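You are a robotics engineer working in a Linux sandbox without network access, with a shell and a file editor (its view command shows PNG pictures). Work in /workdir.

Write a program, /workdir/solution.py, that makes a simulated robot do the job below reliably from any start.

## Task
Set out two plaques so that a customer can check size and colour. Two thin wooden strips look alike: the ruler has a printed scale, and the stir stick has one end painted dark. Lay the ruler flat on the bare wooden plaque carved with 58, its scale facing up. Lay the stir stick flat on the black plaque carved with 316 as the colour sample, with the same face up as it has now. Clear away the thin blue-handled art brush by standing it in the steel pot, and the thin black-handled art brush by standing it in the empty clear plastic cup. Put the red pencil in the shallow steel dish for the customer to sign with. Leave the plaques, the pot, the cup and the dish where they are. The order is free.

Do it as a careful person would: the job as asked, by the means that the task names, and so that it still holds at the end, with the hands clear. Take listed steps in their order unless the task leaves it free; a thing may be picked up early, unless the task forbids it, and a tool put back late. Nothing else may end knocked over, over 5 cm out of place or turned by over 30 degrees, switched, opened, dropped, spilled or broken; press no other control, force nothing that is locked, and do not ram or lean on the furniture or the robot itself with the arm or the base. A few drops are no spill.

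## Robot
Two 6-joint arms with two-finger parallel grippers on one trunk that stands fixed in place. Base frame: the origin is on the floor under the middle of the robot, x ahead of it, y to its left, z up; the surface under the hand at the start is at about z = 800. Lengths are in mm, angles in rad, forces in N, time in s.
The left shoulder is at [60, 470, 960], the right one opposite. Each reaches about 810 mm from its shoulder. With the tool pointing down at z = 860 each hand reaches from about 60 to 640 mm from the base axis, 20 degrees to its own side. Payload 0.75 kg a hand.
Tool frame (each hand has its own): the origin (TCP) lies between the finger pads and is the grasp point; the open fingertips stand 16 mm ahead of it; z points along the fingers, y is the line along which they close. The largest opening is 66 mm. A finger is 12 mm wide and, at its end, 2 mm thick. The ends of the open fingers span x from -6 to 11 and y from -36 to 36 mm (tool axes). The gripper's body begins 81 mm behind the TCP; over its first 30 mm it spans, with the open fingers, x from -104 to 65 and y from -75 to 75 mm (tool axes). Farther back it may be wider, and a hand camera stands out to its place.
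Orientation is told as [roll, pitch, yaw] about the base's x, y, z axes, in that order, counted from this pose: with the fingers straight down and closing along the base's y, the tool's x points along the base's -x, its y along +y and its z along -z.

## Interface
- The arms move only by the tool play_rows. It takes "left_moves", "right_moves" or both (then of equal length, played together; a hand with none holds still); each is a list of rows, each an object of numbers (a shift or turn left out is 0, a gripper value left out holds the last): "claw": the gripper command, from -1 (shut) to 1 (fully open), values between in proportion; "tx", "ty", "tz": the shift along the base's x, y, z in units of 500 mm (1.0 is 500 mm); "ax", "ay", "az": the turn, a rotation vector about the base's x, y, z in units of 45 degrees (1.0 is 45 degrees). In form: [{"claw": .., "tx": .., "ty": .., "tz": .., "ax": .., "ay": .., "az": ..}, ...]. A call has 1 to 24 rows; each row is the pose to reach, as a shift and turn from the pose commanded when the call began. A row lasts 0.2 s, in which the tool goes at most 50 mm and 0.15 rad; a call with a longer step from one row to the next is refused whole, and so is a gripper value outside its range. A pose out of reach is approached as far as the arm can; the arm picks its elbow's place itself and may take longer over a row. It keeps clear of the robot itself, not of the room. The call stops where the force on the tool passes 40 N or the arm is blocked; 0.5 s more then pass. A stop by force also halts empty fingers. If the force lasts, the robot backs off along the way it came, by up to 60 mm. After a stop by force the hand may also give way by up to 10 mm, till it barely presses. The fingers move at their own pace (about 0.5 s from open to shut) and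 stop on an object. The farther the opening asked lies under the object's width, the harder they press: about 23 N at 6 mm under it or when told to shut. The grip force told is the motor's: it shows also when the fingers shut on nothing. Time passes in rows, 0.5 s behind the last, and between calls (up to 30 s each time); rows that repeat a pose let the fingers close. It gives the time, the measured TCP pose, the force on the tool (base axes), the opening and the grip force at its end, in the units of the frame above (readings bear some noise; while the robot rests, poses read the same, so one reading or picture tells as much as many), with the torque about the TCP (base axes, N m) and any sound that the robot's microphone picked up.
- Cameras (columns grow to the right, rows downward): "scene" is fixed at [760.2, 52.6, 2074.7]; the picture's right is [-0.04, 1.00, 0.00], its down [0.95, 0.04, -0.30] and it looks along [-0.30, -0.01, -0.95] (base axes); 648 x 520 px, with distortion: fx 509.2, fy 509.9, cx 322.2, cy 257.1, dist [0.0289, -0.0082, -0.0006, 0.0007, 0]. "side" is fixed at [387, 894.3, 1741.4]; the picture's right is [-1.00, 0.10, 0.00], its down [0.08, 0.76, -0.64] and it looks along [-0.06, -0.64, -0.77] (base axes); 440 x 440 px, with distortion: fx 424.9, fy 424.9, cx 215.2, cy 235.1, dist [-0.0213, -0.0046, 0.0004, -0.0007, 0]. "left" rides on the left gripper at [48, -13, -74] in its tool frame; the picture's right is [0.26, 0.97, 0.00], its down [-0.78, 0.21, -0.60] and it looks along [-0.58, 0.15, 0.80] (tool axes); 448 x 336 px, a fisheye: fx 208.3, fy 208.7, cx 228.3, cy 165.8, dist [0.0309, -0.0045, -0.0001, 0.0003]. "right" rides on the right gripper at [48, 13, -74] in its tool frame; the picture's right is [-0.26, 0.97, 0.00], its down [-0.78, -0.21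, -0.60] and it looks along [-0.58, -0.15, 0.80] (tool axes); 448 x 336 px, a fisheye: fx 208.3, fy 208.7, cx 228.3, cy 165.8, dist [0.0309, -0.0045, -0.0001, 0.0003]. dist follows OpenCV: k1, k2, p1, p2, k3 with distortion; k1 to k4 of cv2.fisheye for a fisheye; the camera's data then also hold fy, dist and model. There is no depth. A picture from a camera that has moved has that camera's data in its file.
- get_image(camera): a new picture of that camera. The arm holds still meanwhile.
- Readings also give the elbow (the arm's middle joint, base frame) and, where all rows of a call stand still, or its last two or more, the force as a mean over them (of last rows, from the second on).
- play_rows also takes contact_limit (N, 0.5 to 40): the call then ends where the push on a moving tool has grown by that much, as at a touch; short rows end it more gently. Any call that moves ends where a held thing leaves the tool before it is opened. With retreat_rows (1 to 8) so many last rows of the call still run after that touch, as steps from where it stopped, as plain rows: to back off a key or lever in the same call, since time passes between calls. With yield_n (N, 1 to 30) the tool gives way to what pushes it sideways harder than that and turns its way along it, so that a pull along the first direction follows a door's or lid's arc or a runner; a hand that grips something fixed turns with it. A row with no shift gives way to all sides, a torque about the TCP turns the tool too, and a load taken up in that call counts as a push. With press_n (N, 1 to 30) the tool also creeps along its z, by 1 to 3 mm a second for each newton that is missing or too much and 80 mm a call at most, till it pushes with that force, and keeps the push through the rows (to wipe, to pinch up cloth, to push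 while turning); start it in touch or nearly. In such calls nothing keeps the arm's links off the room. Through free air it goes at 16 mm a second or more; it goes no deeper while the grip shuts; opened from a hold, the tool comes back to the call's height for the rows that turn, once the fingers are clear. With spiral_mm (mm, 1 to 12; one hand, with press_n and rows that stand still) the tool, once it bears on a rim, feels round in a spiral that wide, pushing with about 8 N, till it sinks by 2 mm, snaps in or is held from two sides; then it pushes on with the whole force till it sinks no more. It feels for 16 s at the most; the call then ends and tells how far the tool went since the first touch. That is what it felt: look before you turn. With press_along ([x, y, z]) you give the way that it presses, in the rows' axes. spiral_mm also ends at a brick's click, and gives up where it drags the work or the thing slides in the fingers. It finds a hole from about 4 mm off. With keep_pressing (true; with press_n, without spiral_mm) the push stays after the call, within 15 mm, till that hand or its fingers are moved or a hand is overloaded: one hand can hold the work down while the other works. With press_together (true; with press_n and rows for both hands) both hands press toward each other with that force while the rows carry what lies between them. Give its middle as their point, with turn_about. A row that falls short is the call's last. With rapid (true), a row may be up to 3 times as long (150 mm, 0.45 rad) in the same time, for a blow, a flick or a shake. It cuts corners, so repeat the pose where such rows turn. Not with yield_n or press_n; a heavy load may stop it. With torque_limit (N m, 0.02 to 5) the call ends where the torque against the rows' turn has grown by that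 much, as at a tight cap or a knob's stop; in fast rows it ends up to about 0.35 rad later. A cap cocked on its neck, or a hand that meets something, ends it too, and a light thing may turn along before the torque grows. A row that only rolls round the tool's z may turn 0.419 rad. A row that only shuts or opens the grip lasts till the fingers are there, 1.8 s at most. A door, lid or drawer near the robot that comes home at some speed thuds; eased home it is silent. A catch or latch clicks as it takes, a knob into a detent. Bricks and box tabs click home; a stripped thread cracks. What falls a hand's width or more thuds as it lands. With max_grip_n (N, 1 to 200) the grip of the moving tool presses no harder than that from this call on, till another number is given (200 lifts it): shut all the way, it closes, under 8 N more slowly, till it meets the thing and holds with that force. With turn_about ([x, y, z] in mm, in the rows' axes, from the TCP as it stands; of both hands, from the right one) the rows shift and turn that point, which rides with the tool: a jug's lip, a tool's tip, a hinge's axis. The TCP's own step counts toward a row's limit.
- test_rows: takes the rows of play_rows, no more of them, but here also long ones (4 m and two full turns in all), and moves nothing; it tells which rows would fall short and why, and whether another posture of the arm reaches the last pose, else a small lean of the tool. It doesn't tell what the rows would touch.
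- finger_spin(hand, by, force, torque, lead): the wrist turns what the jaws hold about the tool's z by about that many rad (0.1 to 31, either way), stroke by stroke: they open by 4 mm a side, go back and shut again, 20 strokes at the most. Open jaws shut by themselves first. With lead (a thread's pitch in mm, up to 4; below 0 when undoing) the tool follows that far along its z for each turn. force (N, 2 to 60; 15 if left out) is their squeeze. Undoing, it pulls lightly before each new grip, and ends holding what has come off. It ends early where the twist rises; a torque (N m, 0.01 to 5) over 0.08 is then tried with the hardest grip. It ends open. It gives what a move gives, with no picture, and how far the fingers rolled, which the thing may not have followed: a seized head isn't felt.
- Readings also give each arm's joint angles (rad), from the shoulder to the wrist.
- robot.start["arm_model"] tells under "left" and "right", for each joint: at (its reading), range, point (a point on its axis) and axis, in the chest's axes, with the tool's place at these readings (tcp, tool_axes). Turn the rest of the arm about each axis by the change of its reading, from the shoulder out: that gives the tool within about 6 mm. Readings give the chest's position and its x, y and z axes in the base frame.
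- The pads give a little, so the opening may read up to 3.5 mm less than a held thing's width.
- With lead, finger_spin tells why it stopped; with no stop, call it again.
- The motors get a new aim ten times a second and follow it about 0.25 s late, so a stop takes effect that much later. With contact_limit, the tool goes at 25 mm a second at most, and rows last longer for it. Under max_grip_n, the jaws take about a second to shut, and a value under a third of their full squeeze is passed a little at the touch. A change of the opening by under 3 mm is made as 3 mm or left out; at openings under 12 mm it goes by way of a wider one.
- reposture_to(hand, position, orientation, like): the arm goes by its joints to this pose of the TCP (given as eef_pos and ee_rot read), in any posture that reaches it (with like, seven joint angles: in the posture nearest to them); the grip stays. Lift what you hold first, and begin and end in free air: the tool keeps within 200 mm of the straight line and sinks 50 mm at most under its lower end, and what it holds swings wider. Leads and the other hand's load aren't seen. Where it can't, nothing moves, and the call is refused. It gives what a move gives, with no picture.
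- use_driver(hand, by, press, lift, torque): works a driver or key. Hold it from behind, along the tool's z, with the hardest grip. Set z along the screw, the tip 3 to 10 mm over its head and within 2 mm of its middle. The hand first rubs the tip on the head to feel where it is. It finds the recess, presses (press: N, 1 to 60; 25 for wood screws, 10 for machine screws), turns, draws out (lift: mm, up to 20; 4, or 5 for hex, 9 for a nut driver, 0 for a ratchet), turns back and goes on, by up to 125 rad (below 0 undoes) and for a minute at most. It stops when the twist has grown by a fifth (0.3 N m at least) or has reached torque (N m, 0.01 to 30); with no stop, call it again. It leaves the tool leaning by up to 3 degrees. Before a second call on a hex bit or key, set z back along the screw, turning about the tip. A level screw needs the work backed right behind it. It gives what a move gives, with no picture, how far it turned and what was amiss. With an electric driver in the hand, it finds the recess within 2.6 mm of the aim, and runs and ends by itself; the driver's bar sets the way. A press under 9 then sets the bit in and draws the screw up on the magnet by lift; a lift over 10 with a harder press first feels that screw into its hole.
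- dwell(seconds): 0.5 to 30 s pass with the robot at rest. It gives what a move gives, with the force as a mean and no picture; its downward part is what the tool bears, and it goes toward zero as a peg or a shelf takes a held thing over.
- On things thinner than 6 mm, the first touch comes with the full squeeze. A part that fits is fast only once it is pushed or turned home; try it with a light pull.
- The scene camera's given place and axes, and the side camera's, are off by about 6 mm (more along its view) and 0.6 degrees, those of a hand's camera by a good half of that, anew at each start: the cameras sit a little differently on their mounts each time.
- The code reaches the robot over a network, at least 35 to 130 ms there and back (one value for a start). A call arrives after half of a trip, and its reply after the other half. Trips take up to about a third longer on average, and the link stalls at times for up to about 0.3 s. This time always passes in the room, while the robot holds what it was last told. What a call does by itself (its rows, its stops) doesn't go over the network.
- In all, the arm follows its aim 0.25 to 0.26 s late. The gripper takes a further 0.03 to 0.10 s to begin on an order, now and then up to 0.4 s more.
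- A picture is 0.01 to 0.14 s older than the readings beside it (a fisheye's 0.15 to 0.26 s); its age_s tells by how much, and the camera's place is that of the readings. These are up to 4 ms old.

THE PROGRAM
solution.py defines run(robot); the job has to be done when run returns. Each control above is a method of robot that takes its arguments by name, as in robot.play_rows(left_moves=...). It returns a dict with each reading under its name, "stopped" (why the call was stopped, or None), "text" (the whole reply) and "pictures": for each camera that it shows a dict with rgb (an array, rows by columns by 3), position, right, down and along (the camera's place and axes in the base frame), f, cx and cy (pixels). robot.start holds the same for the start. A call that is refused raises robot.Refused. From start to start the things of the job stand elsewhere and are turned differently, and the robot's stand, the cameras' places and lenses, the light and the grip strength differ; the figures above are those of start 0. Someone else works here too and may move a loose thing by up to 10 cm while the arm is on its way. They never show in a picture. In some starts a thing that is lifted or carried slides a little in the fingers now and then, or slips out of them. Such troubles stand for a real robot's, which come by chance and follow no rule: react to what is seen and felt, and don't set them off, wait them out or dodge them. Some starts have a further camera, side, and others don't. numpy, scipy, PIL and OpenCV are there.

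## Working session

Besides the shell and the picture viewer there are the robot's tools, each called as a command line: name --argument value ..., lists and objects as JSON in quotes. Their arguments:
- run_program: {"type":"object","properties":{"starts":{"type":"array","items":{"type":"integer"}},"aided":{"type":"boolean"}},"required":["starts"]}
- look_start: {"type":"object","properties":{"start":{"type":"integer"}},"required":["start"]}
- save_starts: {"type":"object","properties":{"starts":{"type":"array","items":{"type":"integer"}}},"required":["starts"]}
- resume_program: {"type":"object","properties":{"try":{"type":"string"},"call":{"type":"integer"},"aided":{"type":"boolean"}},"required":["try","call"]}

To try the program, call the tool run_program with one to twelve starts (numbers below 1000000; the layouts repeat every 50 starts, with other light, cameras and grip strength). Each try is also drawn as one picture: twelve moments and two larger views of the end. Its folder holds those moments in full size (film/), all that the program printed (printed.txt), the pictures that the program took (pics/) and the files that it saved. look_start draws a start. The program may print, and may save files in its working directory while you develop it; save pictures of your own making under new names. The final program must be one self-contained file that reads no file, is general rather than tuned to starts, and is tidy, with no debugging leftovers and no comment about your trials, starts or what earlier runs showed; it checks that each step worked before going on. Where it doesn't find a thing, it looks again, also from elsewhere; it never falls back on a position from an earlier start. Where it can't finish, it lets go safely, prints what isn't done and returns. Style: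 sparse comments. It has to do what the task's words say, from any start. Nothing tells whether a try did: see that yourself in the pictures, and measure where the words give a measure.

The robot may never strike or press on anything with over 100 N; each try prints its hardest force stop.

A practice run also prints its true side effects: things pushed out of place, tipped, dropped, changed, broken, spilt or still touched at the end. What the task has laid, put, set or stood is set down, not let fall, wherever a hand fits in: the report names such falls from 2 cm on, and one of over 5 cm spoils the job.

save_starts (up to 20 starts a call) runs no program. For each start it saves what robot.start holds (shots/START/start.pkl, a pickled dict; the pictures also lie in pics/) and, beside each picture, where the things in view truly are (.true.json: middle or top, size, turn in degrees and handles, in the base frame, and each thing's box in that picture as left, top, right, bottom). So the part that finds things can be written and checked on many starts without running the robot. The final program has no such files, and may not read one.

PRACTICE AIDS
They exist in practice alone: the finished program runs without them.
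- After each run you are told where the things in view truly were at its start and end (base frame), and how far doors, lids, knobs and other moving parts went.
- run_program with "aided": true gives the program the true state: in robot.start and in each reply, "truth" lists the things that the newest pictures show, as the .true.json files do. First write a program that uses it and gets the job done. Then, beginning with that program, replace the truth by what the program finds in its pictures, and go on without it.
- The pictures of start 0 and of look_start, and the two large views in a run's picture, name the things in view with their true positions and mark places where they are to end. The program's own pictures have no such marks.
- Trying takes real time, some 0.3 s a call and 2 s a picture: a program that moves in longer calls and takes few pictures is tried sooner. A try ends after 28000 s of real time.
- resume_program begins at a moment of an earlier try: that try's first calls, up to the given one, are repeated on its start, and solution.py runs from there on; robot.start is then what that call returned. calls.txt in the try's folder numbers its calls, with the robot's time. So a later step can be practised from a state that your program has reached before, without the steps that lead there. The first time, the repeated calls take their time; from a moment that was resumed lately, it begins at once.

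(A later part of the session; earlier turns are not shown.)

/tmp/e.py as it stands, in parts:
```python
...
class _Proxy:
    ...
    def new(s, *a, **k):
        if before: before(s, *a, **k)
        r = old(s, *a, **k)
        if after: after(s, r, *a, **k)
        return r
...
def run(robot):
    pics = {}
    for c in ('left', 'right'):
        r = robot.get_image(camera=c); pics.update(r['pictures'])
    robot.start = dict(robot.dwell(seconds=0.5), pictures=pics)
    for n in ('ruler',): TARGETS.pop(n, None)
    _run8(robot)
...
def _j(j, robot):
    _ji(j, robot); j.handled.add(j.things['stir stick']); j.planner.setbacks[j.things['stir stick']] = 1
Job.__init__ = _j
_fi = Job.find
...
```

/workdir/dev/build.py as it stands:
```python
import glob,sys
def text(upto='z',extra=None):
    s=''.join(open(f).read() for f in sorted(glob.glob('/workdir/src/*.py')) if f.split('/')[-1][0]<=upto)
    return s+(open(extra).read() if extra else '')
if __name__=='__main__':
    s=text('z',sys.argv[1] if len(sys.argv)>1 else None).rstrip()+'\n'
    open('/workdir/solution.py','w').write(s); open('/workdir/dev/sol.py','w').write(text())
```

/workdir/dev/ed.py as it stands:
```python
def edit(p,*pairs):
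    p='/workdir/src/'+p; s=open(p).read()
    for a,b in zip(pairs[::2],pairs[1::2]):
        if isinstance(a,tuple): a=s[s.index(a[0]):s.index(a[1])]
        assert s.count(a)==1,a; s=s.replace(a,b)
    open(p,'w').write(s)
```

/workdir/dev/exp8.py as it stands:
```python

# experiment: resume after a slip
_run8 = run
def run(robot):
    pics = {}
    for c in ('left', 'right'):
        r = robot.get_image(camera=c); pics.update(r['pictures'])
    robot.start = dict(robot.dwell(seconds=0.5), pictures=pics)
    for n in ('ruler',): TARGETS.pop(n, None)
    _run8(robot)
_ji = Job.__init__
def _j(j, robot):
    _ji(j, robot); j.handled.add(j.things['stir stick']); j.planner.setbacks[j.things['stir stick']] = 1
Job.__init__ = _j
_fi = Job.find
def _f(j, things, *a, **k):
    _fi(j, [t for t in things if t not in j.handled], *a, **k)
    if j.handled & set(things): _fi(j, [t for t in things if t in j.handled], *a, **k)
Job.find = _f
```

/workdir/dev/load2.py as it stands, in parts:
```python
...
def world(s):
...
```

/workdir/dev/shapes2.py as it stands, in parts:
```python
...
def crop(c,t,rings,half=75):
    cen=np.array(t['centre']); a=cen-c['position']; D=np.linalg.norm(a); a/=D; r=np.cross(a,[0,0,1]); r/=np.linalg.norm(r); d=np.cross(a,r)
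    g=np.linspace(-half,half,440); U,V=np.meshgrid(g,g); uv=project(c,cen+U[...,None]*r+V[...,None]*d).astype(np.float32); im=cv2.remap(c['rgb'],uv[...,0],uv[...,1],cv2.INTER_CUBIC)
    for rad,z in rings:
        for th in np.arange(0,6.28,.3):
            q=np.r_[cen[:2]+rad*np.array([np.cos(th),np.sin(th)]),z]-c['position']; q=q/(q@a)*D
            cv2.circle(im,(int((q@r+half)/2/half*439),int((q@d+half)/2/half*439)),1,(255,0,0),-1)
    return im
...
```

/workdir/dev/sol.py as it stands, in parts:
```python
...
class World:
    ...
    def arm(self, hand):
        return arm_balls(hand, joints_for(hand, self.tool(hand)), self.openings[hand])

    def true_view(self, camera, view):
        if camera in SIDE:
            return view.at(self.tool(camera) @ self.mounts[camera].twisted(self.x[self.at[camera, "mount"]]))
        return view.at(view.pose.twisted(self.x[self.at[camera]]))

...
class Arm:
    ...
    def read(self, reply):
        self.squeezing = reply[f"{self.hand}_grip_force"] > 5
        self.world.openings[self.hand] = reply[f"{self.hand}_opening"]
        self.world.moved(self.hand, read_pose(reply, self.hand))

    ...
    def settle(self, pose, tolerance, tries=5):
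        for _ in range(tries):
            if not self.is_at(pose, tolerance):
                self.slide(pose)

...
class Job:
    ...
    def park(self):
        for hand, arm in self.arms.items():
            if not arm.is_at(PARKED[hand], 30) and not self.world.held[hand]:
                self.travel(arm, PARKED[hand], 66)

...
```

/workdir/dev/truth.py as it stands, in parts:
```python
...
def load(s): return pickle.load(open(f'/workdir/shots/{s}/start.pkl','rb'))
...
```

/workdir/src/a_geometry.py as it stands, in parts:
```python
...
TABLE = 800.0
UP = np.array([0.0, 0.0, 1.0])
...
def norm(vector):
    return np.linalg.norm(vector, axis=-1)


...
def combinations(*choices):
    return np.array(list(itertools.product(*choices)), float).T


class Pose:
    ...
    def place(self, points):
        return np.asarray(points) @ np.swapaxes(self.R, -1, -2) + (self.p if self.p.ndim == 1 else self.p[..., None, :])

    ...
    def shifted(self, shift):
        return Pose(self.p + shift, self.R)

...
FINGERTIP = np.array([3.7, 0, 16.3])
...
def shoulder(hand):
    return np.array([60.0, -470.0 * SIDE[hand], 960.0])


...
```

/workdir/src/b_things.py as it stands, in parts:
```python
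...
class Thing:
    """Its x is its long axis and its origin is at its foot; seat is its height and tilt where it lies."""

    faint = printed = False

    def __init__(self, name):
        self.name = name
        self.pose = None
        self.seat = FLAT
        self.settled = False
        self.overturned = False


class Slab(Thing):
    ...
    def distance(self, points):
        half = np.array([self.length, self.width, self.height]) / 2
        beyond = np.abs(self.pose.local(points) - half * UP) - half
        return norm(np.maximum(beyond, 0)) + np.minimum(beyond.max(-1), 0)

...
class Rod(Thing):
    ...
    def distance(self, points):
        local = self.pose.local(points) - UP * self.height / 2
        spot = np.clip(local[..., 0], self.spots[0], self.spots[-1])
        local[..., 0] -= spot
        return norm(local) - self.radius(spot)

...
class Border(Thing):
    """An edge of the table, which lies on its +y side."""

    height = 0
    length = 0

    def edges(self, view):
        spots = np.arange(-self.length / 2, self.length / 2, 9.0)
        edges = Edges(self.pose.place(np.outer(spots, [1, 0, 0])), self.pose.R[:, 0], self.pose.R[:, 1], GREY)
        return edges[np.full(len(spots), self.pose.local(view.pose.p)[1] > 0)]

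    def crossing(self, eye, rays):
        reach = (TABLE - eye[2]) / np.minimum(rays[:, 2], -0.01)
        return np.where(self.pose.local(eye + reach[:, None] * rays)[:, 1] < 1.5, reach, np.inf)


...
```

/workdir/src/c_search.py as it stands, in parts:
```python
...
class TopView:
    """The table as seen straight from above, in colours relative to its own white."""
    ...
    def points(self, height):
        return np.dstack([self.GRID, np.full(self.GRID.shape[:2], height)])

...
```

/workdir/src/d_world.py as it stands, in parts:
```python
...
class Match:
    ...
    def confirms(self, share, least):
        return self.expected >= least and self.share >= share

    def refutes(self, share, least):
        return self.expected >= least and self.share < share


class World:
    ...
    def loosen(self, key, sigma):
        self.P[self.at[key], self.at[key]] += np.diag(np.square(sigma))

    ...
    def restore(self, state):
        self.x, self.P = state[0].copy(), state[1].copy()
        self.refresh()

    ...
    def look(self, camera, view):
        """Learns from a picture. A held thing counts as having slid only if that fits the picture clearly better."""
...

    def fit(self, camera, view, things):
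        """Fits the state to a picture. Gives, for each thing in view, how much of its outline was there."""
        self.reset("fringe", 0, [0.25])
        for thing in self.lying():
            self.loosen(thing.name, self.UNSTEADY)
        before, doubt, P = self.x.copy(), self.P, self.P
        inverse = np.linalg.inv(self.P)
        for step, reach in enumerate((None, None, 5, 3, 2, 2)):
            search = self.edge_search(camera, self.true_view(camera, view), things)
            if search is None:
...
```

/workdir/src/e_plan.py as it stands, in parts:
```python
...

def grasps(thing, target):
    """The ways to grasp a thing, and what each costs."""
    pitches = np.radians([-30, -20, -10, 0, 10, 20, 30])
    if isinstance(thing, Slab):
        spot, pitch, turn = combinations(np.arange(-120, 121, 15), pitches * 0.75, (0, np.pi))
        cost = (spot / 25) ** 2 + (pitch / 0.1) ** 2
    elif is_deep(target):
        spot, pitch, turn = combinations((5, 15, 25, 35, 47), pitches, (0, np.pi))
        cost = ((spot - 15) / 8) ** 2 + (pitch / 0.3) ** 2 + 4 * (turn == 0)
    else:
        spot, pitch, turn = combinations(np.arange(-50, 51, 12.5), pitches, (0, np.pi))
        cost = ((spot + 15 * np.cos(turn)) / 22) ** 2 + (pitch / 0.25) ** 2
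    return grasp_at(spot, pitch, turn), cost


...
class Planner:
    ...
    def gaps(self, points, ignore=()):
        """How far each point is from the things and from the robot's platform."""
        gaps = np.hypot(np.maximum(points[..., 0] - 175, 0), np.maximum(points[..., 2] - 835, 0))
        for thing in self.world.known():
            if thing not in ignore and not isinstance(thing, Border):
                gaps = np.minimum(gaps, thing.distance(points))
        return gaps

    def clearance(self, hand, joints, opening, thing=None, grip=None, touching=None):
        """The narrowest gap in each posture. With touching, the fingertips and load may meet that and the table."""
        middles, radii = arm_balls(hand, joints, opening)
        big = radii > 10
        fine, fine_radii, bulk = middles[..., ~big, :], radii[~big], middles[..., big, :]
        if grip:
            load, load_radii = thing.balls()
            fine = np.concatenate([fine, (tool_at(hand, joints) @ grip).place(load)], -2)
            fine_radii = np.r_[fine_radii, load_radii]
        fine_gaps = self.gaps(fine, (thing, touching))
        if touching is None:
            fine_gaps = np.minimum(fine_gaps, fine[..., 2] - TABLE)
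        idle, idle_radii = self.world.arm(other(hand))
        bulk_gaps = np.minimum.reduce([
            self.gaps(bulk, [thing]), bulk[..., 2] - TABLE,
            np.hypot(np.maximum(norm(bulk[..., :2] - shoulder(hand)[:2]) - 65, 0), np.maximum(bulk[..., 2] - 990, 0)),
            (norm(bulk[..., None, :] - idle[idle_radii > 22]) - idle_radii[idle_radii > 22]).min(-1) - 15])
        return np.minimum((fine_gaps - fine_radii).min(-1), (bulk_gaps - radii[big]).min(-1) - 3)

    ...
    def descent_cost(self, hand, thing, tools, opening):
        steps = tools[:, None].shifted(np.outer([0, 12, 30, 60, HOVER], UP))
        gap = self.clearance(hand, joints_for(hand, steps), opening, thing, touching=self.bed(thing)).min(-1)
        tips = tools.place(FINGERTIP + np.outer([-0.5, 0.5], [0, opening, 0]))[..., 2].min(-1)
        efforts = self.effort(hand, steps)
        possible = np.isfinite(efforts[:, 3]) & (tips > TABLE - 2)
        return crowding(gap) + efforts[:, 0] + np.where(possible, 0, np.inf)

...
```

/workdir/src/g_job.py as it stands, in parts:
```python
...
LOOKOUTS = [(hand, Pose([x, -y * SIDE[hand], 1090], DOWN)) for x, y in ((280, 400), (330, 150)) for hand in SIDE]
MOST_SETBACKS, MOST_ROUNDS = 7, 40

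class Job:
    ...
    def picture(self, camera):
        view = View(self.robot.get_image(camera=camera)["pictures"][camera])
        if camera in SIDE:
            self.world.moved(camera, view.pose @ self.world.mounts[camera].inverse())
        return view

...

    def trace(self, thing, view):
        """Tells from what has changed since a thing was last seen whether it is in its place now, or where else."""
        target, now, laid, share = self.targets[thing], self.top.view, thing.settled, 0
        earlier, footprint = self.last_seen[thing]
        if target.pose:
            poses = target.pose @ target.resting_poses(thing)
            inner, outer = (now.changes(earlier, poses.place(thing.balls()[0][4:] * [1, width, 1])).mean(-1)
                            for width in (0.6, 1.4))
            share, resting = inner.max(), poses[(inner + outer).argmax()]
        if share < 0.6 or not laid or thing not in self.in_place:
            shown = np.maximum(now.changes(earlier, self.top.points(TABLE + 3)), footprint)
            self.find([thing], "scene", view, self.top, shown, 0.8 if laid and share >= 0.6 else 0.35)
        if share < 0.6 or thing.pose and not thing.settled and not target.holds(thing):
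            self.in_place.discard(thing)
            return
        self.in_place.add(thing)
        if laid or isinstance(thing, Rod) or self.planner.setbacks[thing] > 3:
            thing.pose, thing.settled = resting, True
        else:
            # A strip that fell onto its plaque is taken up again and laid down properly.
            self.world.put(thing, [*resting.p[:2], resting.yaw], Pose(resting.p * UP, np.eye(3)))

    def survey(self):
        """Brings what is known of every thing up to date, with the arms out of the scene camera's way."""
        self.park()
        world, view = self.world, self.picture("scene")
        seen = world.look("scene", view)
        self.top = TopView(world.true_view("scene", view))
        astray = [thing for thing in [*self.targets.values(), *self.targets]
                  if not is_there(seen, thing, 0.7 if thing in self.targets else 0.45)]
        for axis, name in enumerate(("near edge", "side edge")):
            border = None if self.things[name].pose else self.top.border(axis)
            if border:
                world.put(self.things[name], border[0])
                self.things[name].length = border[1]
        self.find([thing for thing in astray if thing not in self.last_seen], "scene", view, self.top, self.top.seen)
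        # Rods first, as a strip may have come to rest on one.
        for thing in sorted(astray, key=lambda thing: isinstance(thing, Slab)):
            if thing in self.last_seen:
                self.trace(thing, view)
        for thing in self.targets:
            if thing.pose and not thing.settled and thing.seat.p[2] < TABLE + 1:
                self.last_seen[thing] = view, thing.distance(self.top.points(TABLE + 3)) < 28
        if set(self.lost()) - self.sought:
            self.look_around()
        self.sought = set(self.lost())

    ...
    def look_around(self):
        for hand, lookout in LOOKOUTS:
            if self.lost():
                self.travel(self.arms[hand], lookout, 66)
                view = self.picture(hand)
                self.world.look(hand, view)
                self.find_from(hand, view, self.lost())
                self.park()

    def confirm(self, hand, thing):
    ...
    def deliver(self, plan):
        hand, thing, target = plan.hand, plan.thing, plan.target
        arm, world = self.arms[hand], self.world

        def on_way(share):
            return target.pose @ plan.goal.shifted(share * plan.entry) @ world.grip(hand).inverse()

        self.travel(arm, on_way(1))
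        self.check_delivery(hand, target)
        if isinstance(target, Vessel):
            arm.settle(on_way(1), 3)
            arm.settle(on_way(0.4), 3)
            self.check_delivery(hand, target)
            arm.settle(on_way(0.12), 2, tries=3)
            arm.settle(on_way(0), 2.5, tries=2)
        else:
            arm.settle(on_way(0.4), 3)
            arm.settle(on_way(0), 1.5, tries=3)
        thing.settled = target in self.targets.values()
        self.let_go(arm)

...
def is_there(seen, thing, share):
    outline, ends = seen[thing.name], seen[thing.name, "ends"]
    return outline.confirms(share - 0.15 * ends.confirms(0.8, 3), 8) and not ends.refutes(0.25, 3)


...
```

```bash
cd /workdir; ls runs/031_start166/film; python - <<'E'
from PIL import Image
import glob
f=sorted(glob.glob('/workdir/runs/031_start166/film/*'))
im=Image.open(f[9]); print(f[9],im.size)
w,h=im.size
a=im.crop((0,int(h*.15),int(w*.45),int(h*.75))).resize((700,int(700*h*.6/(w*.45))),Image.BICUBIC)
b=Image.open('/workdir/start0/pics/000_side.png').resize((660,660),Image.BICUBIC)
o=Image.new('RGB',(1360,max(a.size[1],660))); o.paste(a.point(lambda v:int(255*(v/255)**.6)),(0,0)); o.paste(b.point(lambda v:int(255*(v/255)**.6)),(700,0)); o.save('view/h.png')
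E
cd dev; python - <<'E'
import pickle
s,c,ims=pickle.load(open('../runs/031_start166/calls.pkl','rb'))
for i in (190,191,217):
    n,k,r=c[i-1]
    print(i,r['text'][:900].replace('\n',' | '))
    print([ (o['centre'],o['yaw'],o['tilt'],o['foot_top_z']) for o in r.get('truth',[]) if o['name']=='ruler'])
E
```

```text
00_0s.png
01_29s.png
02_59s.png
03_91s.png
04_124s.png
05_159s.png
06_198s.png
07_243s.png
08_317s.png
09_387s.png
10_432s.png
11_458s.png
/workdir/runs/031_start166/film/09_387s.png (640, 400)
190 clock: 339.4 | left_eef_pos: [106.1, 225.9, 1104.7] | left_ee_rot: [0.031, -0.03, -1.434] | left_force: [-0.5, 0.0, 0.2] | left_ft_torque: [0.03, -0.01, 0.03] | left_opening: 65.8 | left_grip_force: 0.1 | left_joint angles: [1.408, -0.375, 0.0, 1.801, -0.031, 1.686, -0.03] | left_elbow: [50.9, 524.0, 1261.0] | right_eef_pos: [262.3, -455.8, 842.4] | right_ee_rot: [-0.007, -0.005, -1.59] | right_force: [0.7, -1.0, 7.9] | right_ft_torque: [0.23, 0.28, 0.06] | right_opening: 31.3 | right_grip_force: 33.4 | right_joint angles: [0.075, -0.182, 0.0, 2.594, -0.007, 0.737, 1.669] | right_elbow: [64.1, -469.8, 1266.0] | right joints allow a turn about the tool's z of: [1.396, -4.712] | chest position: [-0.2, 0.1, 960.1] | chest axes: [[1.0, 0.0, 0.0], [0.0, 1.0, 0.0], [0.0, 0.0, 1.0]]
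[([262.0, -437.0, 836.0], 90.0, 167, [800.0, 872.0])]
191 clock: 340.1 | left_eef_pos: [106.1, 225.9, 1104.7] | left_ee_rot: [0.031, -0.03, -1.434] | left_force: [1.1, 0.2, 0.5] | left_mean force: [-0.07, -0.08, -0.18] | left_ft_torque: [0.03, 0.01, 0.0] | left_opening: 65.8 | left_grip_force: 0.0 | left_joint angles: [1.408, -0.375, 0.0, 1.801, -0.031, 1.686, -0.03] | left_elbow: [50.9, 524.0, 1261.0] | right_eef_pos: [262.3, -455.8, 841.3] | right_ee_rot: [-0.005, -0.005, -1.59] | right_force: [0.6, -0.5, 8.0] | right_mean force: [1.34, -0.52, 7.66] | right_ft_torque: [0.03, 0.33, 0.0] | right_opening: 31.3 | right_grip_force: 32.5 | right_joint angles: [0.075, -0.178, 0.0, 2.595, -0.007, 0.73, 1.669] | right_elbow: [65.1, -470.1, 1266.0] | right joints allow a turn about the tool's z of: [1.396, -4.712] | chest position: [-0.2, 0.1, 960.1] | chest axes: [[1.0, 0.0, 0.0], [0.0, 1.0, 0.0], [0.0, 0.0, 1.0]]
[([262.0, -437.0, 835.0], 90.0, 168, [800.0, 869.0])]
217 clock: 386.9 | left_eef_pos: [106.1, 225.9, 1104.8] | left_ee_rot: [0.031, -0.03, -1.434] | left_force: [1.0, 0.7, -0.2] | left_ft_torque: [0.03, 0.03, 0.02] | left_opening: 65.8 | left_grip_force: 0.0 | left_joint angles: [1.408, -0.375, 0.0, 1.801, -0.031, 1.686, -0.03] | left_elbow: [50.9, 524.0, 1261.0] | right_eef_pos: [336.5, -498.1, 896.7] | right_ee_rot: [0.033, -0.108, -0.644] | right_force: [-3.9, -0.8, 0.1] | right_ft_torque: [0.03, 0.0, 0.22] | right_opening: 37.4 | right_grip_force: 28.8 | right_joint angles: [-0.08, -0.166, 0.0, 2.34, -0.038, 0.857, 0.585] | right_elbow: [69.2, -470.8, 1266.1] | right joints allow a turn about the tool's z of: [2.443, -3.665] | chest position: [-0.2, 0.1, 960.1] | chest axes: [[1.0, 0.0, 0.0], [0.0, 1.0, 0.0], [0.0, 0.0, 1.0]] | stops so far: 2, the hardest at 51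 N | stopped in row 15 (right hand): the force on the tool passed its limit at 40 N (the readings are from after the stop
[([313.0, -490.0, 891.0], 162.0, 171, [866.0, 917.0])]
```

View /workdir/view/h.png

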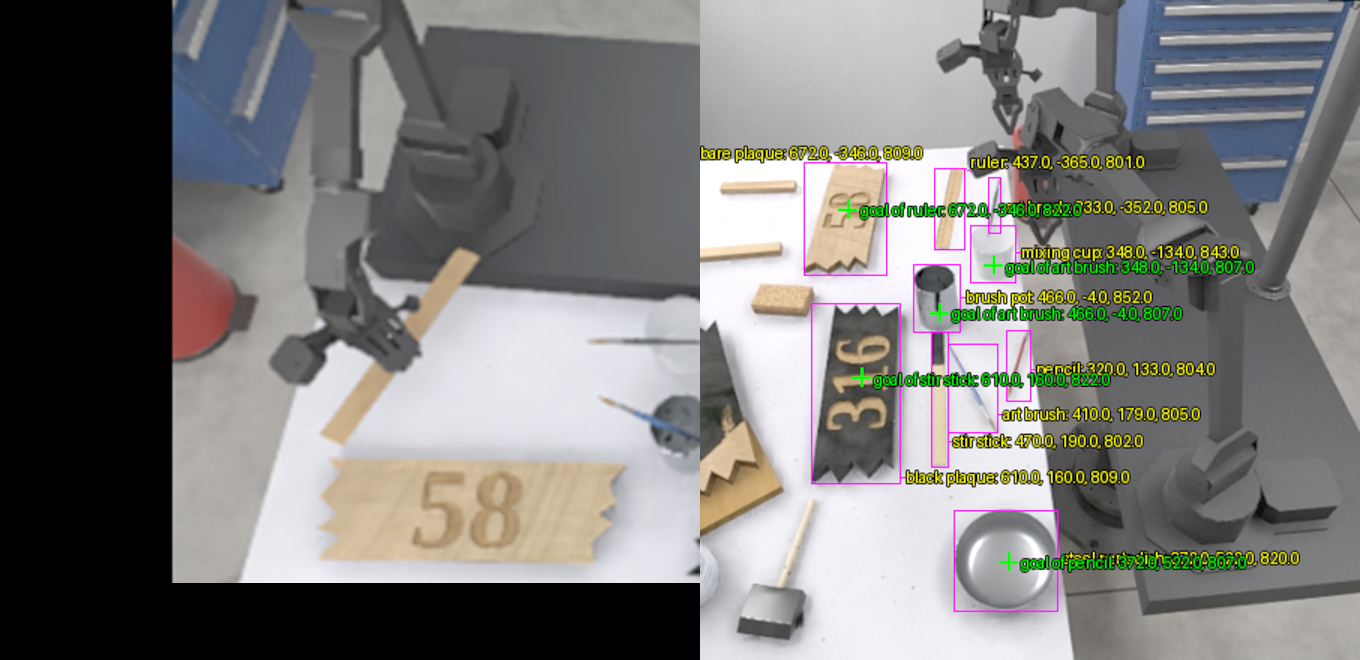

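```bash
cd /workdir/dev; export OMP_NUM_THREADS=1; python - <<'E'
from ed import edit
edit('b_things.py','''    faint = printed = False
''','''    height = 0
    faint = printed = False
''','''    height = 0
    length = 0
''','''    length = 0
''')
edit('e_plan.py','''        """How far each point is from the things and from the robot's platform."""
        gaps = np.hypot(np.maximum(points[..., 0] - 175, 0), np.maximum(points[..., 2] - 835, 0))
''','''        """How far each point is from the things, the robot's platform and the arms' feet."""
        x, y, z = np.moveaxis(points, -1, 0)
        radial = np.hypot(x - shoulder("left")[0], np.abs(y) - shoulder("left")[1])
        gaps = np.min([np.hypot(np.maximum(beside, 0), np.maximum(z - top, 0))
                       for beside, top in ((x - 175, 835), (radial - 112, 905), (radial - 65, 990))], 0)
''','''            np.hypot(np.maximum(norm(bulk[..., :2] - shoulder(hand)[:2]) - 65, 0), np.maximum(bulk[..., 2] - 990, 0)),
''','',
'''        tips = tools.place(FINGERTIP + np.outer([-0.5, 0.5], [0, opening, 0]))[..., 2].min(-1)
''','',
'''(tips > TABLE - 2)''','''(lowest_tip(tools, opening) > TABLE - 2)''',
'''def grasps(thing, target):''','''def lowest_tip(tools, opening):
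    """The height of the lowest corner of the fingertips."""
    return tools.place(FINGERTIP + combinations((-4.9, 4.9), (-opening / 2, opening / 2), [0]).T)[..., 2].min(-1)


def grasps(thing, target):''')
edit('g_job.py','''            arm.settle(on_way(0.4), 3)
            arm.settle(on_way(0), 1.5, tries=3)
''','''            jutting = max(0, TABLE + target.height + 1 - lowest_tip(on_way(0), thing.width))
            arm.settle(on_way(0.4).shifted(jutting * UP), 3)
            arm.settle(on_way(0).shifted(jutting * UP), 1.5, tries=3)
''','MOST_SETBACKS, MOST_ROUNDS = 7, 40','MOST_SETBACKS, MOST_ROUNDS = 9, 50')
E
cd ..; grep -n "black brush\|black b" runs/031_start175/log.txt | grep -v "^[0-9]*:\[[0-9]*\] SURVEY" | cut -c1-200; tail -22 runs/031_start175/log.txt | cut -c1-330
```

```text
6:[3] FOUND {'bare plaque': [0.94, 609.84, -338.79, 1.57], 'black plaque': [0.92, 609.84, 119.83, 1.57], 'ruler': [0.99, 496.5, -426.97, 1.47], 'stir stick': [0.98, 475.03, 150.01, 4.71], 'pencil': [1
168:[128] PICK black brush>cup right cost 1 spot 15 pitch -10 flip 1 goal [-46.2   0.  101. ] carry
182:[140] DELIVER black brush>cup right cost 1 spot 14 pitch -10 flip 1 goal [-46.2   0.  101. ] carry
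195:[153] FOUND {'black brush': [0.92, 292.53, -416.2, 4.71]}
196:[153] SEAT black brush 800.0 [0. 0. 0.]
199:[153] PICK black brush>cup right cost 1 spot 15 pitch 0 flip 1 goal [ 11.9 -44.6 101. ] carry
202:[155] SETBACK the black brush is not where it was
207:[159] FOUND {'black brush': [0.35, 876.05, -693.0, 1.57]}
211:[161] FOUND {'black brush': [0.35, 871.94, -685.7, 1.57]}
216:[164] FOUND {'black brush': [0.35, 871.87, -692.34, 1.57]}
221:[167] FOUND {'black brush': [0.43, 532.79, 167.23, 1.57]}
226:[170] FOUND {'black brush': [0.36, 532.78, -221.75, 1.57]}
[160]  move l  [ 280.  400. 1090.] err [-0.4  0.6 -0. ] [-0.3  0.3 -0. ] F [11.0, -5.6, 7.7] o 65.6 t 251.2
[161] look left blackpl:2/2 dish:30/41 fingers:38/40  dl [ 0.9 -0.6  1.5][-0.  -0.3 -0.2]
[161] FOUND {'black brush': [0.35, 871.94, -685.7, 1.57]}
[161] look left blackpl:2/2 dish:30/41 fingers:38/40  dl [-0.1 -0.1  0.4][ 0.  0. -0.]
[162]  move l  [ 105.  225. 1100.] err [-0.2  2.1 -2.3] [0.3 0.4 0.2] F [-0.7, 11.4, -10.8] o 65.6 t 255.5
[163]  move r  [ 280. -400. 1090.] err [-2.6  0.2  0.9] [-0.1 -0.3  0.1] F [7.3, 3.3, 6.2] o 66.0 t 258.6
[164] look right barepla:40/40 cup:35/46 fingers:40/40 sideedg:13/13  dr [1.9 0.2 0.5][0.2 0.  0.2]
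[164] FOUND {'black brush': [0.35, 871.87, -692.34, 1.57]}
[164] look right barepla:40/40 cup:35/46 fingers:40/40 sideedg:13/13  dr [ 0.1 -0.1 -0. ][0. 0. 0.]
[165]  move r  [ 105. -225. 1100.] err [ 0.2 -1.2 -1.4] [-0.6  0.4 -0.2] F [0.7, -8.1, -8.5] o 66.0 t 263.2
[166]  move l  [ 330.  150. 1090.] err [-0.5 -1.4  1.3] [ 0.4 -0.3 -0.3] F [-13.9, 15.6, -12.7] o 65.6 t 266.3
[167] look left blackpl:44/44 cup:26/33 fingers:38/40  dl [-0.1 -0.5  0.3][ 0.  -0.2  0.1]
[167] FOUND {'black brush': [0.43, 532.79, 167.23, 1.57]}
[167] look left blackpl:44/44 cup:26/33 fingers:38/40  dl [-0.5 -0.2  0. ][ 0.  -0.1  0. ]
[168]  move l  [ 105.  225. 1100.] err [ 0.9  0.  -0.3] [-0.4  0.4  0.3] F [3.2, -10.0, 6.5] o 65.6 t 271.1
[169]  move r  [ 330. -150. 1090.] err [0.2 0.8 1. ] [-0.3 -0.3 -0.2] F [-10.6, -11.1, -10.2] o 66.0 t 274.2
[170] look right barepla:34/34 blackpl:2/2 cup:65/72 fingers:34/40 pot:18/23 sideedg:10/10  dr [0.9 0.6 0.5][-0.1 -0.2 -0. ]
[170] FOUND {'black brush': [0.36, 532.78, -221.75, 1.57]}
[170] look right barepla:34/34 blackpl:2/2 cup:65/72 fingers:34/40 pot:18/23 sideedg:10/10  dr [-0.  -0.1  0.1][0. 0. 0.]
[171]  move r  [ 105. -225. 1100.] err [-0.7 -1.  -0.3] [0.2 0.5 0.1] F [3.1, 10.1, 7.7] o 66.0 t 278.8
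[171] SURVEY ruler* [-6. -1.] stir st* [  2. -11.] bare pl [ 2. 11.] black p [ 3. 10.] blue br* [16.  4.] black brush LOST pencil* [ 2. 20.] pot [4. 7.] cup [3. 6.] dish [3. 7.] shares 1.00 1.00 0.97 0.97 0.00 0.00 0.97 0.83 1.00 0.85
[171] cpu 24.771359373
```

```bash
cd /workdir; awk '/PICK pencil/{p=1} /PICK b/{p=0} p' runs/031_start165/log.txt | grep -v "look scene\|  press\|SURVEY\| move " | sed 's/look left.*\(pencil:[0-9/]*\( e:[0-9/]*\)\?\).* dl/look \1 dl/' | cut -c1-190 | head -70
```

```text
[54] PICK pencil>dish left cost 0 spot 25 pitch 0 flip 1 goal [-43.1   0.   36.6] carry
[56] look pencil:38/42 e:2/5 dl [ 0.1  1.2 -1.2][-0.1 -0.3  0.2]
[59] look pencil:34/43 e:3/6 dl [ 0.3 -0.2  0. ][-0.1 -0.1  0. ]
[61]  touched [-0.3 -0.5 -0.7]
[62]  jaws 0 -> 5.9 32.8 [336.1  31.9 815.7] 
[64] look pencil:12/15 e:0/3 dl [ 0.   0.1 -0.7][-0.   0.1 -0. ] grip [-0.  -0.  -0.4][0.2 0.5 0. ] est-true [ 9.7 -8.1 -1.5] tilt 1/1 yaw 111/-69.0
[64] DELIVER pencil>dish left cost 0 spot 24 pitch -0 flip 1 goal [-43.1   0.   36.6] carry
[66] look pencil:12/15 e:0/3 dl [ 5.1 -0.8  0. ][ 0.2 -0.1  0. ] grip [-0.   0.  -0.1][-0.   0.1  0. ] est-true [22.6  8.  -5.9] tilt 18/27 yaw -179/1.0
[66] SETBACK the pencil has shifted in the fingers
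[72] SEAT pencil 800.0 [0. 0. 0.]
[73]  jaws 27.0 -> 27.4 0.0 [335.   31.8 816.2] 
[76] PICK pencil>dish left cost 0 spot 25 pitch 0 flip 1 goal [-43.1   0.   36.6] carry
[78] look pencil:42/45 e:3/6 dl [ 0.9  0.5 -0.4][ 0.  -0.1  0.1]
[83] look pencil:40/44 e:3/6 dl [ 0.1 -0.   0. ][-0.   0.1 -0. ]
[86]  touched [ 0.1 -3.2 -0.6]
[87]  jaws 0 -> 5.4 32.8 [335.1  27.7 815.7] 
[89] look pencil:14/17 e:0/3 dl [-0.   0.  -0.1][-0.   0.  -0.1] grip [-0.   0.1  0.5][-1.2 -0.4  0.1] est-true [ 9.9 -8.9 -0.7] tilt 0/21 yaw 110/-70.0
[89] DELIVER pencil>dish left cost 0 spot 22 pitch -0 flip 1 goal [-43.1   0.   36.6] carry
[91] look pencil:14/17 e:0/3 dl [0.4 0.2 0.2][-0.1 -0.  -0. ] grip [-0.   0.1  1.1][-1.2 -0.9  0.2] est-true [23.3  9.1 -6.8] tilt 17/26 yaw 180/0.0
[91] SETBACK the pencil has shifted in the fingers
[97] SEAT pencil 800.0 [0. 0. 0.]
[98]  jaws 27.0 -> 27.4 0.1 [334.4  29.  816.8] 
[101] PICK pencil>dish left cost 1 spot 38 pitch 0 flip 1 goal [-43.1   0.   36.6] carry
[103] look pencil:40/42 e:3/5 dl [ 0.3  0.7 -0.5][ 0.  -0.2  0.1]
[106] look pencil:0/46 e:0/6 dl [ 0.2  0.  -0.1][-0.1 -0.  -0. ]
[106] SETBACK the pencil is not where it was
[107]  jaws 25.9 -> 25.9 0.0 [331.8  42.8 826.3] 
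[110] FOUND {'pencil': [1.0, 285.21, 47.95, 5.03]}
[110] SEAT pencil 800.0 [0. 0. 0.]
[181] PICK pencil>dish left cost 0 spot -12 pitch 0 flip 0 goal [-43.1   0.   36.6] carry
[183] look pencil:42/43 e:6/6 dl [ 0.4 -0.1 -0.3][ 0.1 -0.   0.1]
[186] look pencil:45/45 e:6/6 dl [ 0.5  0.  -0. ][-0.1 -0.   0. ]
[189]  touched [ 0.9 -0.1 -0.8]
[190]  jaws 0 -> 5.4 32.8 [286.5  55.7 815.7] 
[192] look pencil:15/15 e:3/3 dl [-0.1  0.  -0.2][-0.  0. -0.] grip [-1.3  0.   0.4][-1.  -0.4  0.1] est-true [ 2.7  8.8 -0.9] tilt 0/20 yaw -72/-71.0
[192] DELIVER pencil>dish left cost 0 spot -14 pitch -1 flip 0 goal [-43.1   0.   36.6] carry
[194] look pencil:15/15 e:3/3 dl [ 0.3 -0.6 -0.2][-0.  0. -0.] grip [-1.1  0.1  0.9][-1.3 -0.8  0.1] est-true [ 3.5  7.9 -1.8] tilt -17/25 yaw 0/0.0
[198] look pencil:15/15 e:3/3 dl [-0.5  0.5  0.2][-0. -0.  0.] grip [-0.9  0.1  1.3][-1.5 -1.1  0.2] est-true [ 3.5  8.3 -1.4] tilt -18/26 yaw -0/0.0
[202]  jaws 27.0 -> 27.4 0.0 [428.3 508.6 854.5] 
[205] FOUND {'pencil': [1.0, 450.0, 515.32, 3.04]}
[205] SEAT pencil 841.0 [0. 0. 0.]
[205] cpu 23.244609744999998
```

```bash
cd /workdir/dev; export OMP_NUM_THREADS=1; sed -n '193,207p' ../runs/031_start175/log.txt | cut -c1-250; python - <<'E'
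import pickle,cv2,numpy as np
s,c,ims=pickle.load(open('../runs/031_start175/calls.pkl','rb'))
g=lambda i:list(c[i-1][2]['pictures'].values())[0]['rgb'][...,::-1]
a=[cv2.resize(g(i)[120:260,60:260],(600,420),interpolation=cv2.INTER_CUBIC) for i in (128,153)]
b=[cv2.resize(cv2.imdecode(ims[155],1),(600,450))]
s,c,ims=pickle.load(open('../runs/031_start165/calls.pkl','rb'))
b+=[cv2.resize(cv2.imdecode(ims[56],1),(600,450))]
cv2.imwrite('../view/h.png',np.vstack([np.hstack(a),np.hstack(b)]))
import glob,re,collections
st=collections.defaultdict(list)
for d in sorted(glob.glob('../runs/02[2-7]_*')+glob.glob('../runs/031_*')):
    try: L=open(d+'/log.txt').read().split('\n')
    except: continue
    cur=None
    for l in L:
        m=re.search(r'PICK (pencil|blue brush|black brush)',l)
        if m: cur=m.group(1); k=0; continue
        if 'jaws' in l or 'SETBACK' in l: cur=None
        if cur and re.search('look (left|right)',l):
            m=re.search(cur.replace(' ','')[:7]+r':(\d+)/(\d+) e:(\d+)/(\d+)',l)
            if m and k<2 and int(m.group(1))>.5*int(m.group(2)): st[cur,k].append((int(m.group(3)),int(m.group(4)),d[8:]))
            k+=1
for k,v in sorted(st.items()): print(k,sorted(collections.Counter((a,b) for a,b,_ in v).items()),[d for a,b,d in v if a<.6*b])
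E
```

```text
[152]  move r  [ 105. -225. 1100.] err [ 0.8 -1.3 -0.5] [-0.3 -0.  -0. ] F [3.2, 10.1, 7.3] o 66.0 t 236.5
[153] look scene barepla:47/47 blackpl:50/50 cup:34/39 dish:35/38 nearedg:69/69 pot:16/20 sideedg:25/25 
[153] FOUND {'black brush': [0.92, 292.53, -416.2, 4.71]}
[153] SEAT black brush 800.0 [0. 0. 0.]
[153] look scene barepla:47/47 blackbr:14/20 e:0/6 blackpl:50/50 cup:36/41 dish:35/38 nearedg:69/69 pot:16/20 sideedg:25/25 
[153] SURVEY ruler* [-6. -1.] stir st* [ 2. -1.] bare pl [ 2. 11.] black p [ 3. 10.] blue br* [12.  6.] black b [ -32. -211.] pencil* [-2. 20.] pot [3. 7.] cup [4. 7.] dish [3. 7.] shares 1.00 1.00 0.97 0.97 1.00 1.00 0.95 0.81 1.00 0.84
[153] PICK black brush>cup right cost 1 spot 15 pitch 0 flip 1 goal [ 11.9 -44.6 101. ] carry
[154]  move r  [ 290. -428.  916.] err [-3.   1.7 -0.2] [-0.1  0.   0.1] F [1.3, 1.1, 6.5] o 27.9 t 240.4
[155] look right barepla:32/32 blackbr:23/30 e:0/6 cup:21/24 fingers:20/40  dr [0.8 0.5 1.3][0.2 0.  0.2]
[155] SETBACK the black brush is not where it was
[156]  jaws 27.9 -> 27.9 0.1 [ 287.3 -425.9  915.8] 
[157]  move r  [ 287. -426.  976.] err [ 0.6 -0.9  1.4] [-0.   0.2 -0. ] F [1.9, 0.0, -7.2] o 27.9 t 244.5
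[158]  move r  [ 105. -225. 1100.] err [ 2.2  0.7 -1.1] [ 0.1 -0.2 -0. ] F [-1.1, -8.8, -8.6] o 66.0 t 247.1
[159] look scene barepla:47/47 blackbr:14/20 e:0/6 blackpl:50/50 cup:37/41 dish:35/38 nearedg:69/69 pot:16/20 sideedg:25/25 
[159] FOUND {'black brush': [0.35, 876.05, -693.0, 1.57]}
('black brush', 0) [((0, 6), 1), ((2, 3), 1), ((3, 3), 2), ((4, 6), 1), ((5, 6), 6), ((5, 7), 1), ((5, 9), 2), ((6, 6), 10), ((6, 9), 2), ((7, 7), 1), ((8, 9), 6), ((9, 9), 20)] ['022_start116', '023_start136', '031_start175']
('black brush', 1) [((1, 3), 2), ((2, 3), 1), ((2, 6), 1), ((3, 3), 6), ((3, 6), 3), ((4, 5), 2), ((4, 6), 1), ((5, 6), 19), ((5, 9), 1), ((6, 6), 13), ((6, 7), 1), ((8, 9), 1)] ['022_start116', '023_start129', '023_start135', '027_start153', '031_start171', '031_start173', '031_start176']
('blue brush', 0) [((3, 3), 4), ((4, 4), 2), ((5, 5), 1), ((5, 6), 1), ((6, 6), 49), ((8, 9), 2), ((9, 9), 17)] []
('blue brush', 1) [((2, 6), 1), ((3, 3), 3), ((3, 6), 7), ((3, 7), 1), ((4, 4), 1), ((4, 6), 1), ((5, 6), 5), ((6, 6), 40), ((7, 9), 1), ((9, 9), 12)] ['022_start120', '023_start128', '023_start133', '023_start136', '023_start139', '023_start170', '027_start128', '027_start158', '031_start174']
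('pencil', 0) [((1, 1), 3), ((2, 2), 1), ((2, 5), 1), ((3, 3), 11), ((3, 5), 1), ((3, 6), 3), ((4, 4), 1), ((5, 5), 5), ((5, 6), 1), ((6, 6), 33)] ['023_start170', '031_start165', '031_start165', '031_start171']
('pencil', 1) [((2, 3), 1), ((3, 3), 5), ((3, 6), 2), ((4, 4), 2), ((4, 6), 1), ((5, 6), 4), ((6, 6), 42)] ['031_start165', '031_start165']
```

View /workdir/view/h.png

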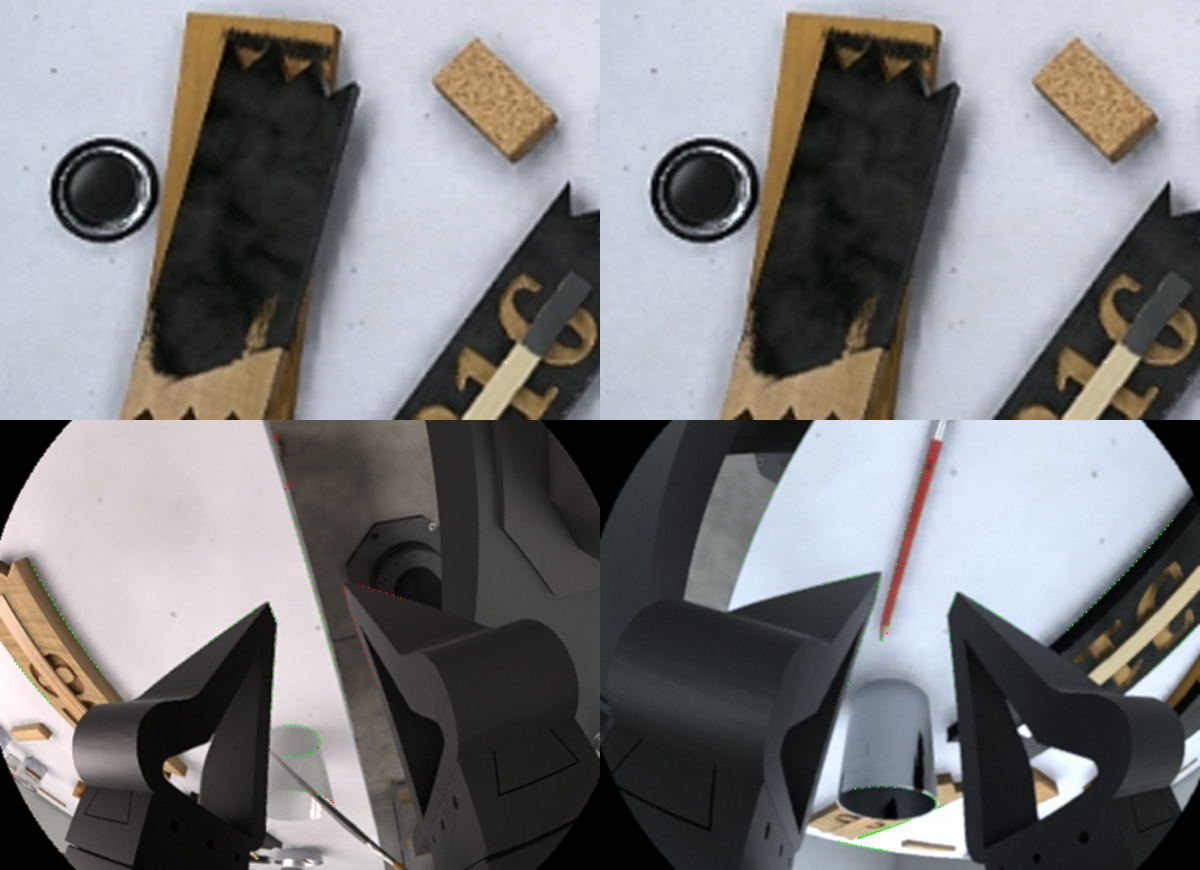

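```bash
cd /workdir/dev; export OMP_NUM_THREADS=1; cat replay.py; python - <<'E'
from ed import edit
edit('d_world.py','''    def fit(self, camera, view, things):
''','''    def look_at(self, hand, view, thing):
        """Like look, with an eye on one thing. Where its sides fit and its ends don't, a wider search may do better."""
        before, outcomes = self.state(), []
        for doubt in (2, 10):
            self.restore(before)
            self.loosen(thing.name, [doubt, doubt, 0.005])
            seen = self.look(hand, view)
            outcomes.append((seen[thing.name, "ends"].found, seen, self.state()))
            if not (seen[thing.name].confirms(0.7, 8) and seen[thing.name, "ends"].refutes(0.65, 5)):
                break
        _, seen, state = outcomes[-1 if outcomes[-1][0] > outcomes[0][0] + 1 else 0]
        self.restore(state)
        return seen

    def fit(self, camera, view, things):
''')
edit('g_job.py','''        view = self.picture(hand)
        state = self.world.state()
        self.world.loosen(thing.name, [2, 2, 0.005])
        if not is_there(self.world.look(hand, view), thing, 0.6):
''','''        view = self.picture(hand)
        state = self.world.state()
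        if not is_there(self.world.look_at(hand, view, thing), thing, 0.6):
''','''                self.last_seen[thing] = view, thing.distance(self.top.points(TABLE + 3)) < 28
''','''                earlier, footprint = self.last_seen.get(thing, (view, False)) if thing in self.handled else (view, False)
                self.last_seen[thing] = earlier, footprint | (thing.distance(self.top.points(TABLE + 3)) < 10)
''')
E
python build.py trace.py
```

```text
"""Runs the present program against recorded replies for as long as they fit (open loop)."""
import pickle,sys,os,subprocess
subprocess.run([sys.executable,'build.py','trace.py'])
import importlib.util
spec=importlib.util.spec_from_file_location('solution','/workdir/solution.py'); S=importlib.util.module_from_spec(spec); sys.modules['solution']=S; spec.loader.exec_module(S)
st,calls,_=pickle.load(open('/workdir/runs/'+sys.argv[1]+'/calls.pkl','rb'))
class R:
    start=st; i=0
    class Refused(Exception): pass
    def __getattr__(s,n):
        def f(**k):
            m,kk,r=calls[R.i]
            if m!=n or (n=='get_image' and kk!=k): raise KeyError(f'diverged at {R.i+1}: {n} vs {m}')
            R.i+=1; return r
        return f
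os.makedirs('/workdir/runs/replay',exist_ok=True); os.chdir('/workdir/runs/replay'); S.run(R())
```

```bash
cd /workdir/dev; export OMP_NUM_THREADS=1; python - <<'E'
from ed import edit
edit('g_job.py','''                earlier, footprint = self.last_seen.get(thing, (view, False)) if thing in self.handled else (view, False)
                self.last_seen[thing] = earlier, footprint | (thing.distance(self.top.points(TABLE + 3)) < 10)
''','''                self.remember(thing, view)
''','''    def trace(self, thing, view):
        """Tells from what has changed since a thing was last seen whether it is in its place now, or where else."""
''','''    def remember(self, thing, view):
        """Keeps the last picture from before a thing was handled, and the cells where it has lain since."""
        if thing not in self.handled or thing not in self.records:
            self.records[thing] = view, False
        earlier, footprint = self.records[thing]
        self.records[thing] = earlier, footprint | (thing.distance(self.top.points(TABLE + 3)) < 10)

    def trace(self, thing, view):
        """Tells from what has changed since a thing's record whether it is in its place now, or where else."""
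''')
s=open('../src/g_job.py').read().replace('self.last_seen','self.records'); open('../src/g_job.py','w').write(s)
E
python replay.py 031_start165 >/dev/null; grep "look left.*pencil" ../runs/replay/log.txt | sed 's/look left.*\(pencil:[0-9/]*\( e:[0-9/]*\)\?\).* dl/look \1 dl/' | awk -F'[][]' '$2>=54' | cut -c1-200; tail -3 ../runs/replay/log.txt | cut -c1-200
python replay.py 031_start175 >/dev/null; tail -12 ../runs/replay/log.txt | cut -c1-300
```

```text
[56] look pencil:38/42 e:2/5 dl [ 0.1  1.2 -1.2][-0.1 -0.3  0.2]
[56] look pencil:45/45 e:6/6 dl [ 0.   1.7 -1. ][-0.1 -0.3  0.2]
KeyError: 'diverged at 59: play_rows vs get_image'

[58] cpu 8.170899757
[146] look right blackbr:11/11 e:3/3 cup:2/2 nearedg:14/14 sideedg:2/2  dr [ 1.3 -0.1 -0.8][ 0.  -0.   0.3] grip [ 1.3 -0.   0.3][ 0.6 -0.1 -0.1] est-true [-1.   5.   5.1] tilt 55/56 yaw -180/180.0
[147] look scene barepla:39/39 blackpl:50/50 cup:15/15 dish:35/38 nearedg:60/60 pot:16/20 sideedg:25/25 
[148]  move r  [ 326. -199.  934.] err [ 1.2  0.2 -0.2] [0.1 0.1 0.1] F [1.7, 1.8, 5.1] o 7.8 t 226.6
[149]  move r  [ 328. -199.  922.] err [-0.2  0.4 -0.2] [0.2 0.  0.2] F [2.5, 2.0, 6.1] o 7.8 t 227.7
[150]  jaws 28.8 -> 28.9 0.1 [ 327.9 -198.7  921.8] 
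[151]  move r  [ 363. -199.  957.] err [-0.9 -0.  -0.1] [ 0.1 -0.4 -0.4] F [-17.6, -8.9, -2.2] o 28.9 t 231.6
[152]  move r  [ 105. -225. 1100.] err [ 0.8 -1.3 -0.5] [-0.3 -0.  -0. ] F [3.2, 10.1, 7.3] o 66.0 t 236.5
[153] look scene barepla:47/47 blackpl:50/50 cup:34/39 dish:35/38 nearedg:69/69 pot:16/20 sideedg:25/25 
[153] FOUND {'black brush': [0.76, 343.37, -213.47, 3.46]}
[153] look scene barepla:47/47 blackpl:50/50 cup:36/41 dish:35/38 nearedg:69/69 pot:16/20 sideedg:25/25 
[153] SURVEY ruler* [-6. -1.] stir st* [ 2. -1.] bare pl [ 2. 11.] black p [ 3. 10.] blue br* [15.  4.] black b* [-8. 13.] pencil* [-2. 20.] pot [3. 7.] cup [4. 7.] dish [3. 7.] shares 1.00 1.00 0.96 0.96 1.00 1.00 0.97 0.82 1.00 0.84
[153] cpu 17.75229243
```

```bash
cd /workdir/dev; export OMP_NUM_THREADS=1; sed -e "s/for n in ('ruler',)/for n in ('stir stick','pencil','blue brush','black brush')/" -e "s/things\['stir stick'\]/things['ruler']/g" exp8.py > exp9.py; cat >> exp9.py <<'E'
_sv = Job.survey
def _s(j):
    if not j.top:
        j.park(); v = j.picture('scene'); top = TopView(j.world.true_view('scene', v))
        _fi(j, [j.things[n] for n in ('pot', 'cup', 'dish', 'black plaque')], 'scene', v, top, top.seen)
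    _sv(j)
Job.survey = _s
E
cat trace.py exp9.py > /tmp/e.py; python build.py /tmp/e.py
```

```text
(no output)
```

resume_program --try "031_start166" --call 176 --aided true

```text
start 166: the program ran to its end; ended at 470 s after 93 calls; force stops 0; side effects: none; picture: runs/032_start166/film.png
truly, at the start (base frame, mm): ruler middle [377.0, -378.0, 801.0], turned -89.0 degrees; bare plaque middle [514.0, -384.0, 809.0], turned 94.0 degrees; stir stick middle [392.0, 126.0, 802.0], turned 95.0 degrees; black plaque middle [510.0, 111.0, 809.0], turned -90.0 degrees; art brush middle [222.0, 259.0, 805.0], turned 89.0 degrees; brush pot middle [400.0, -110.0, 852.0], turned -90.0 degrees; art brush middle [302.0, -449.0, 805.0], turned 106.0 degrees; mixing cup middle [264.0, -130.0, 843.0], turned 129.0 degrees; pencil middle [265.0, 38.0, 804.0], turned -139.0 degrees; steel parts dish middle [310.0, 477.0, 820.0], turned -83.0 degrees
truly, at the end (base frame, mm): ruler middle [514.0, -387.0, 821.0], turned -86.0 degrees; bare plaque middle [514.0, -384.0, 809.0], turned 94.0 degrees; stir stick middle [510.0, 111.0, 821.0], turned 90.0 degrees; black plaque middle [510.0, 111.0, 809.0], turned -90.0 degrees; art brush middle [378.0, -128.0, 900.0], turned -118.0 degrees; brush pot middle [400.0, -110.0, 852.0], turned -90.0 degrees; art brush middle [287.0, -165.0, 891.0], turned -59.0 degrees; mixing cup middle [264.0, -130.0, 843.0], turned 129.0 degrees; pencil middle [278.0, 495.0, 833.0], turned -31.0 degrees; steel parts dish middle [310.0, 477.0, 820.0], turned -83.0 degrees
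Trying again: the ruler is not where it was.
Trying again: the ruler lies with its scale down.
```

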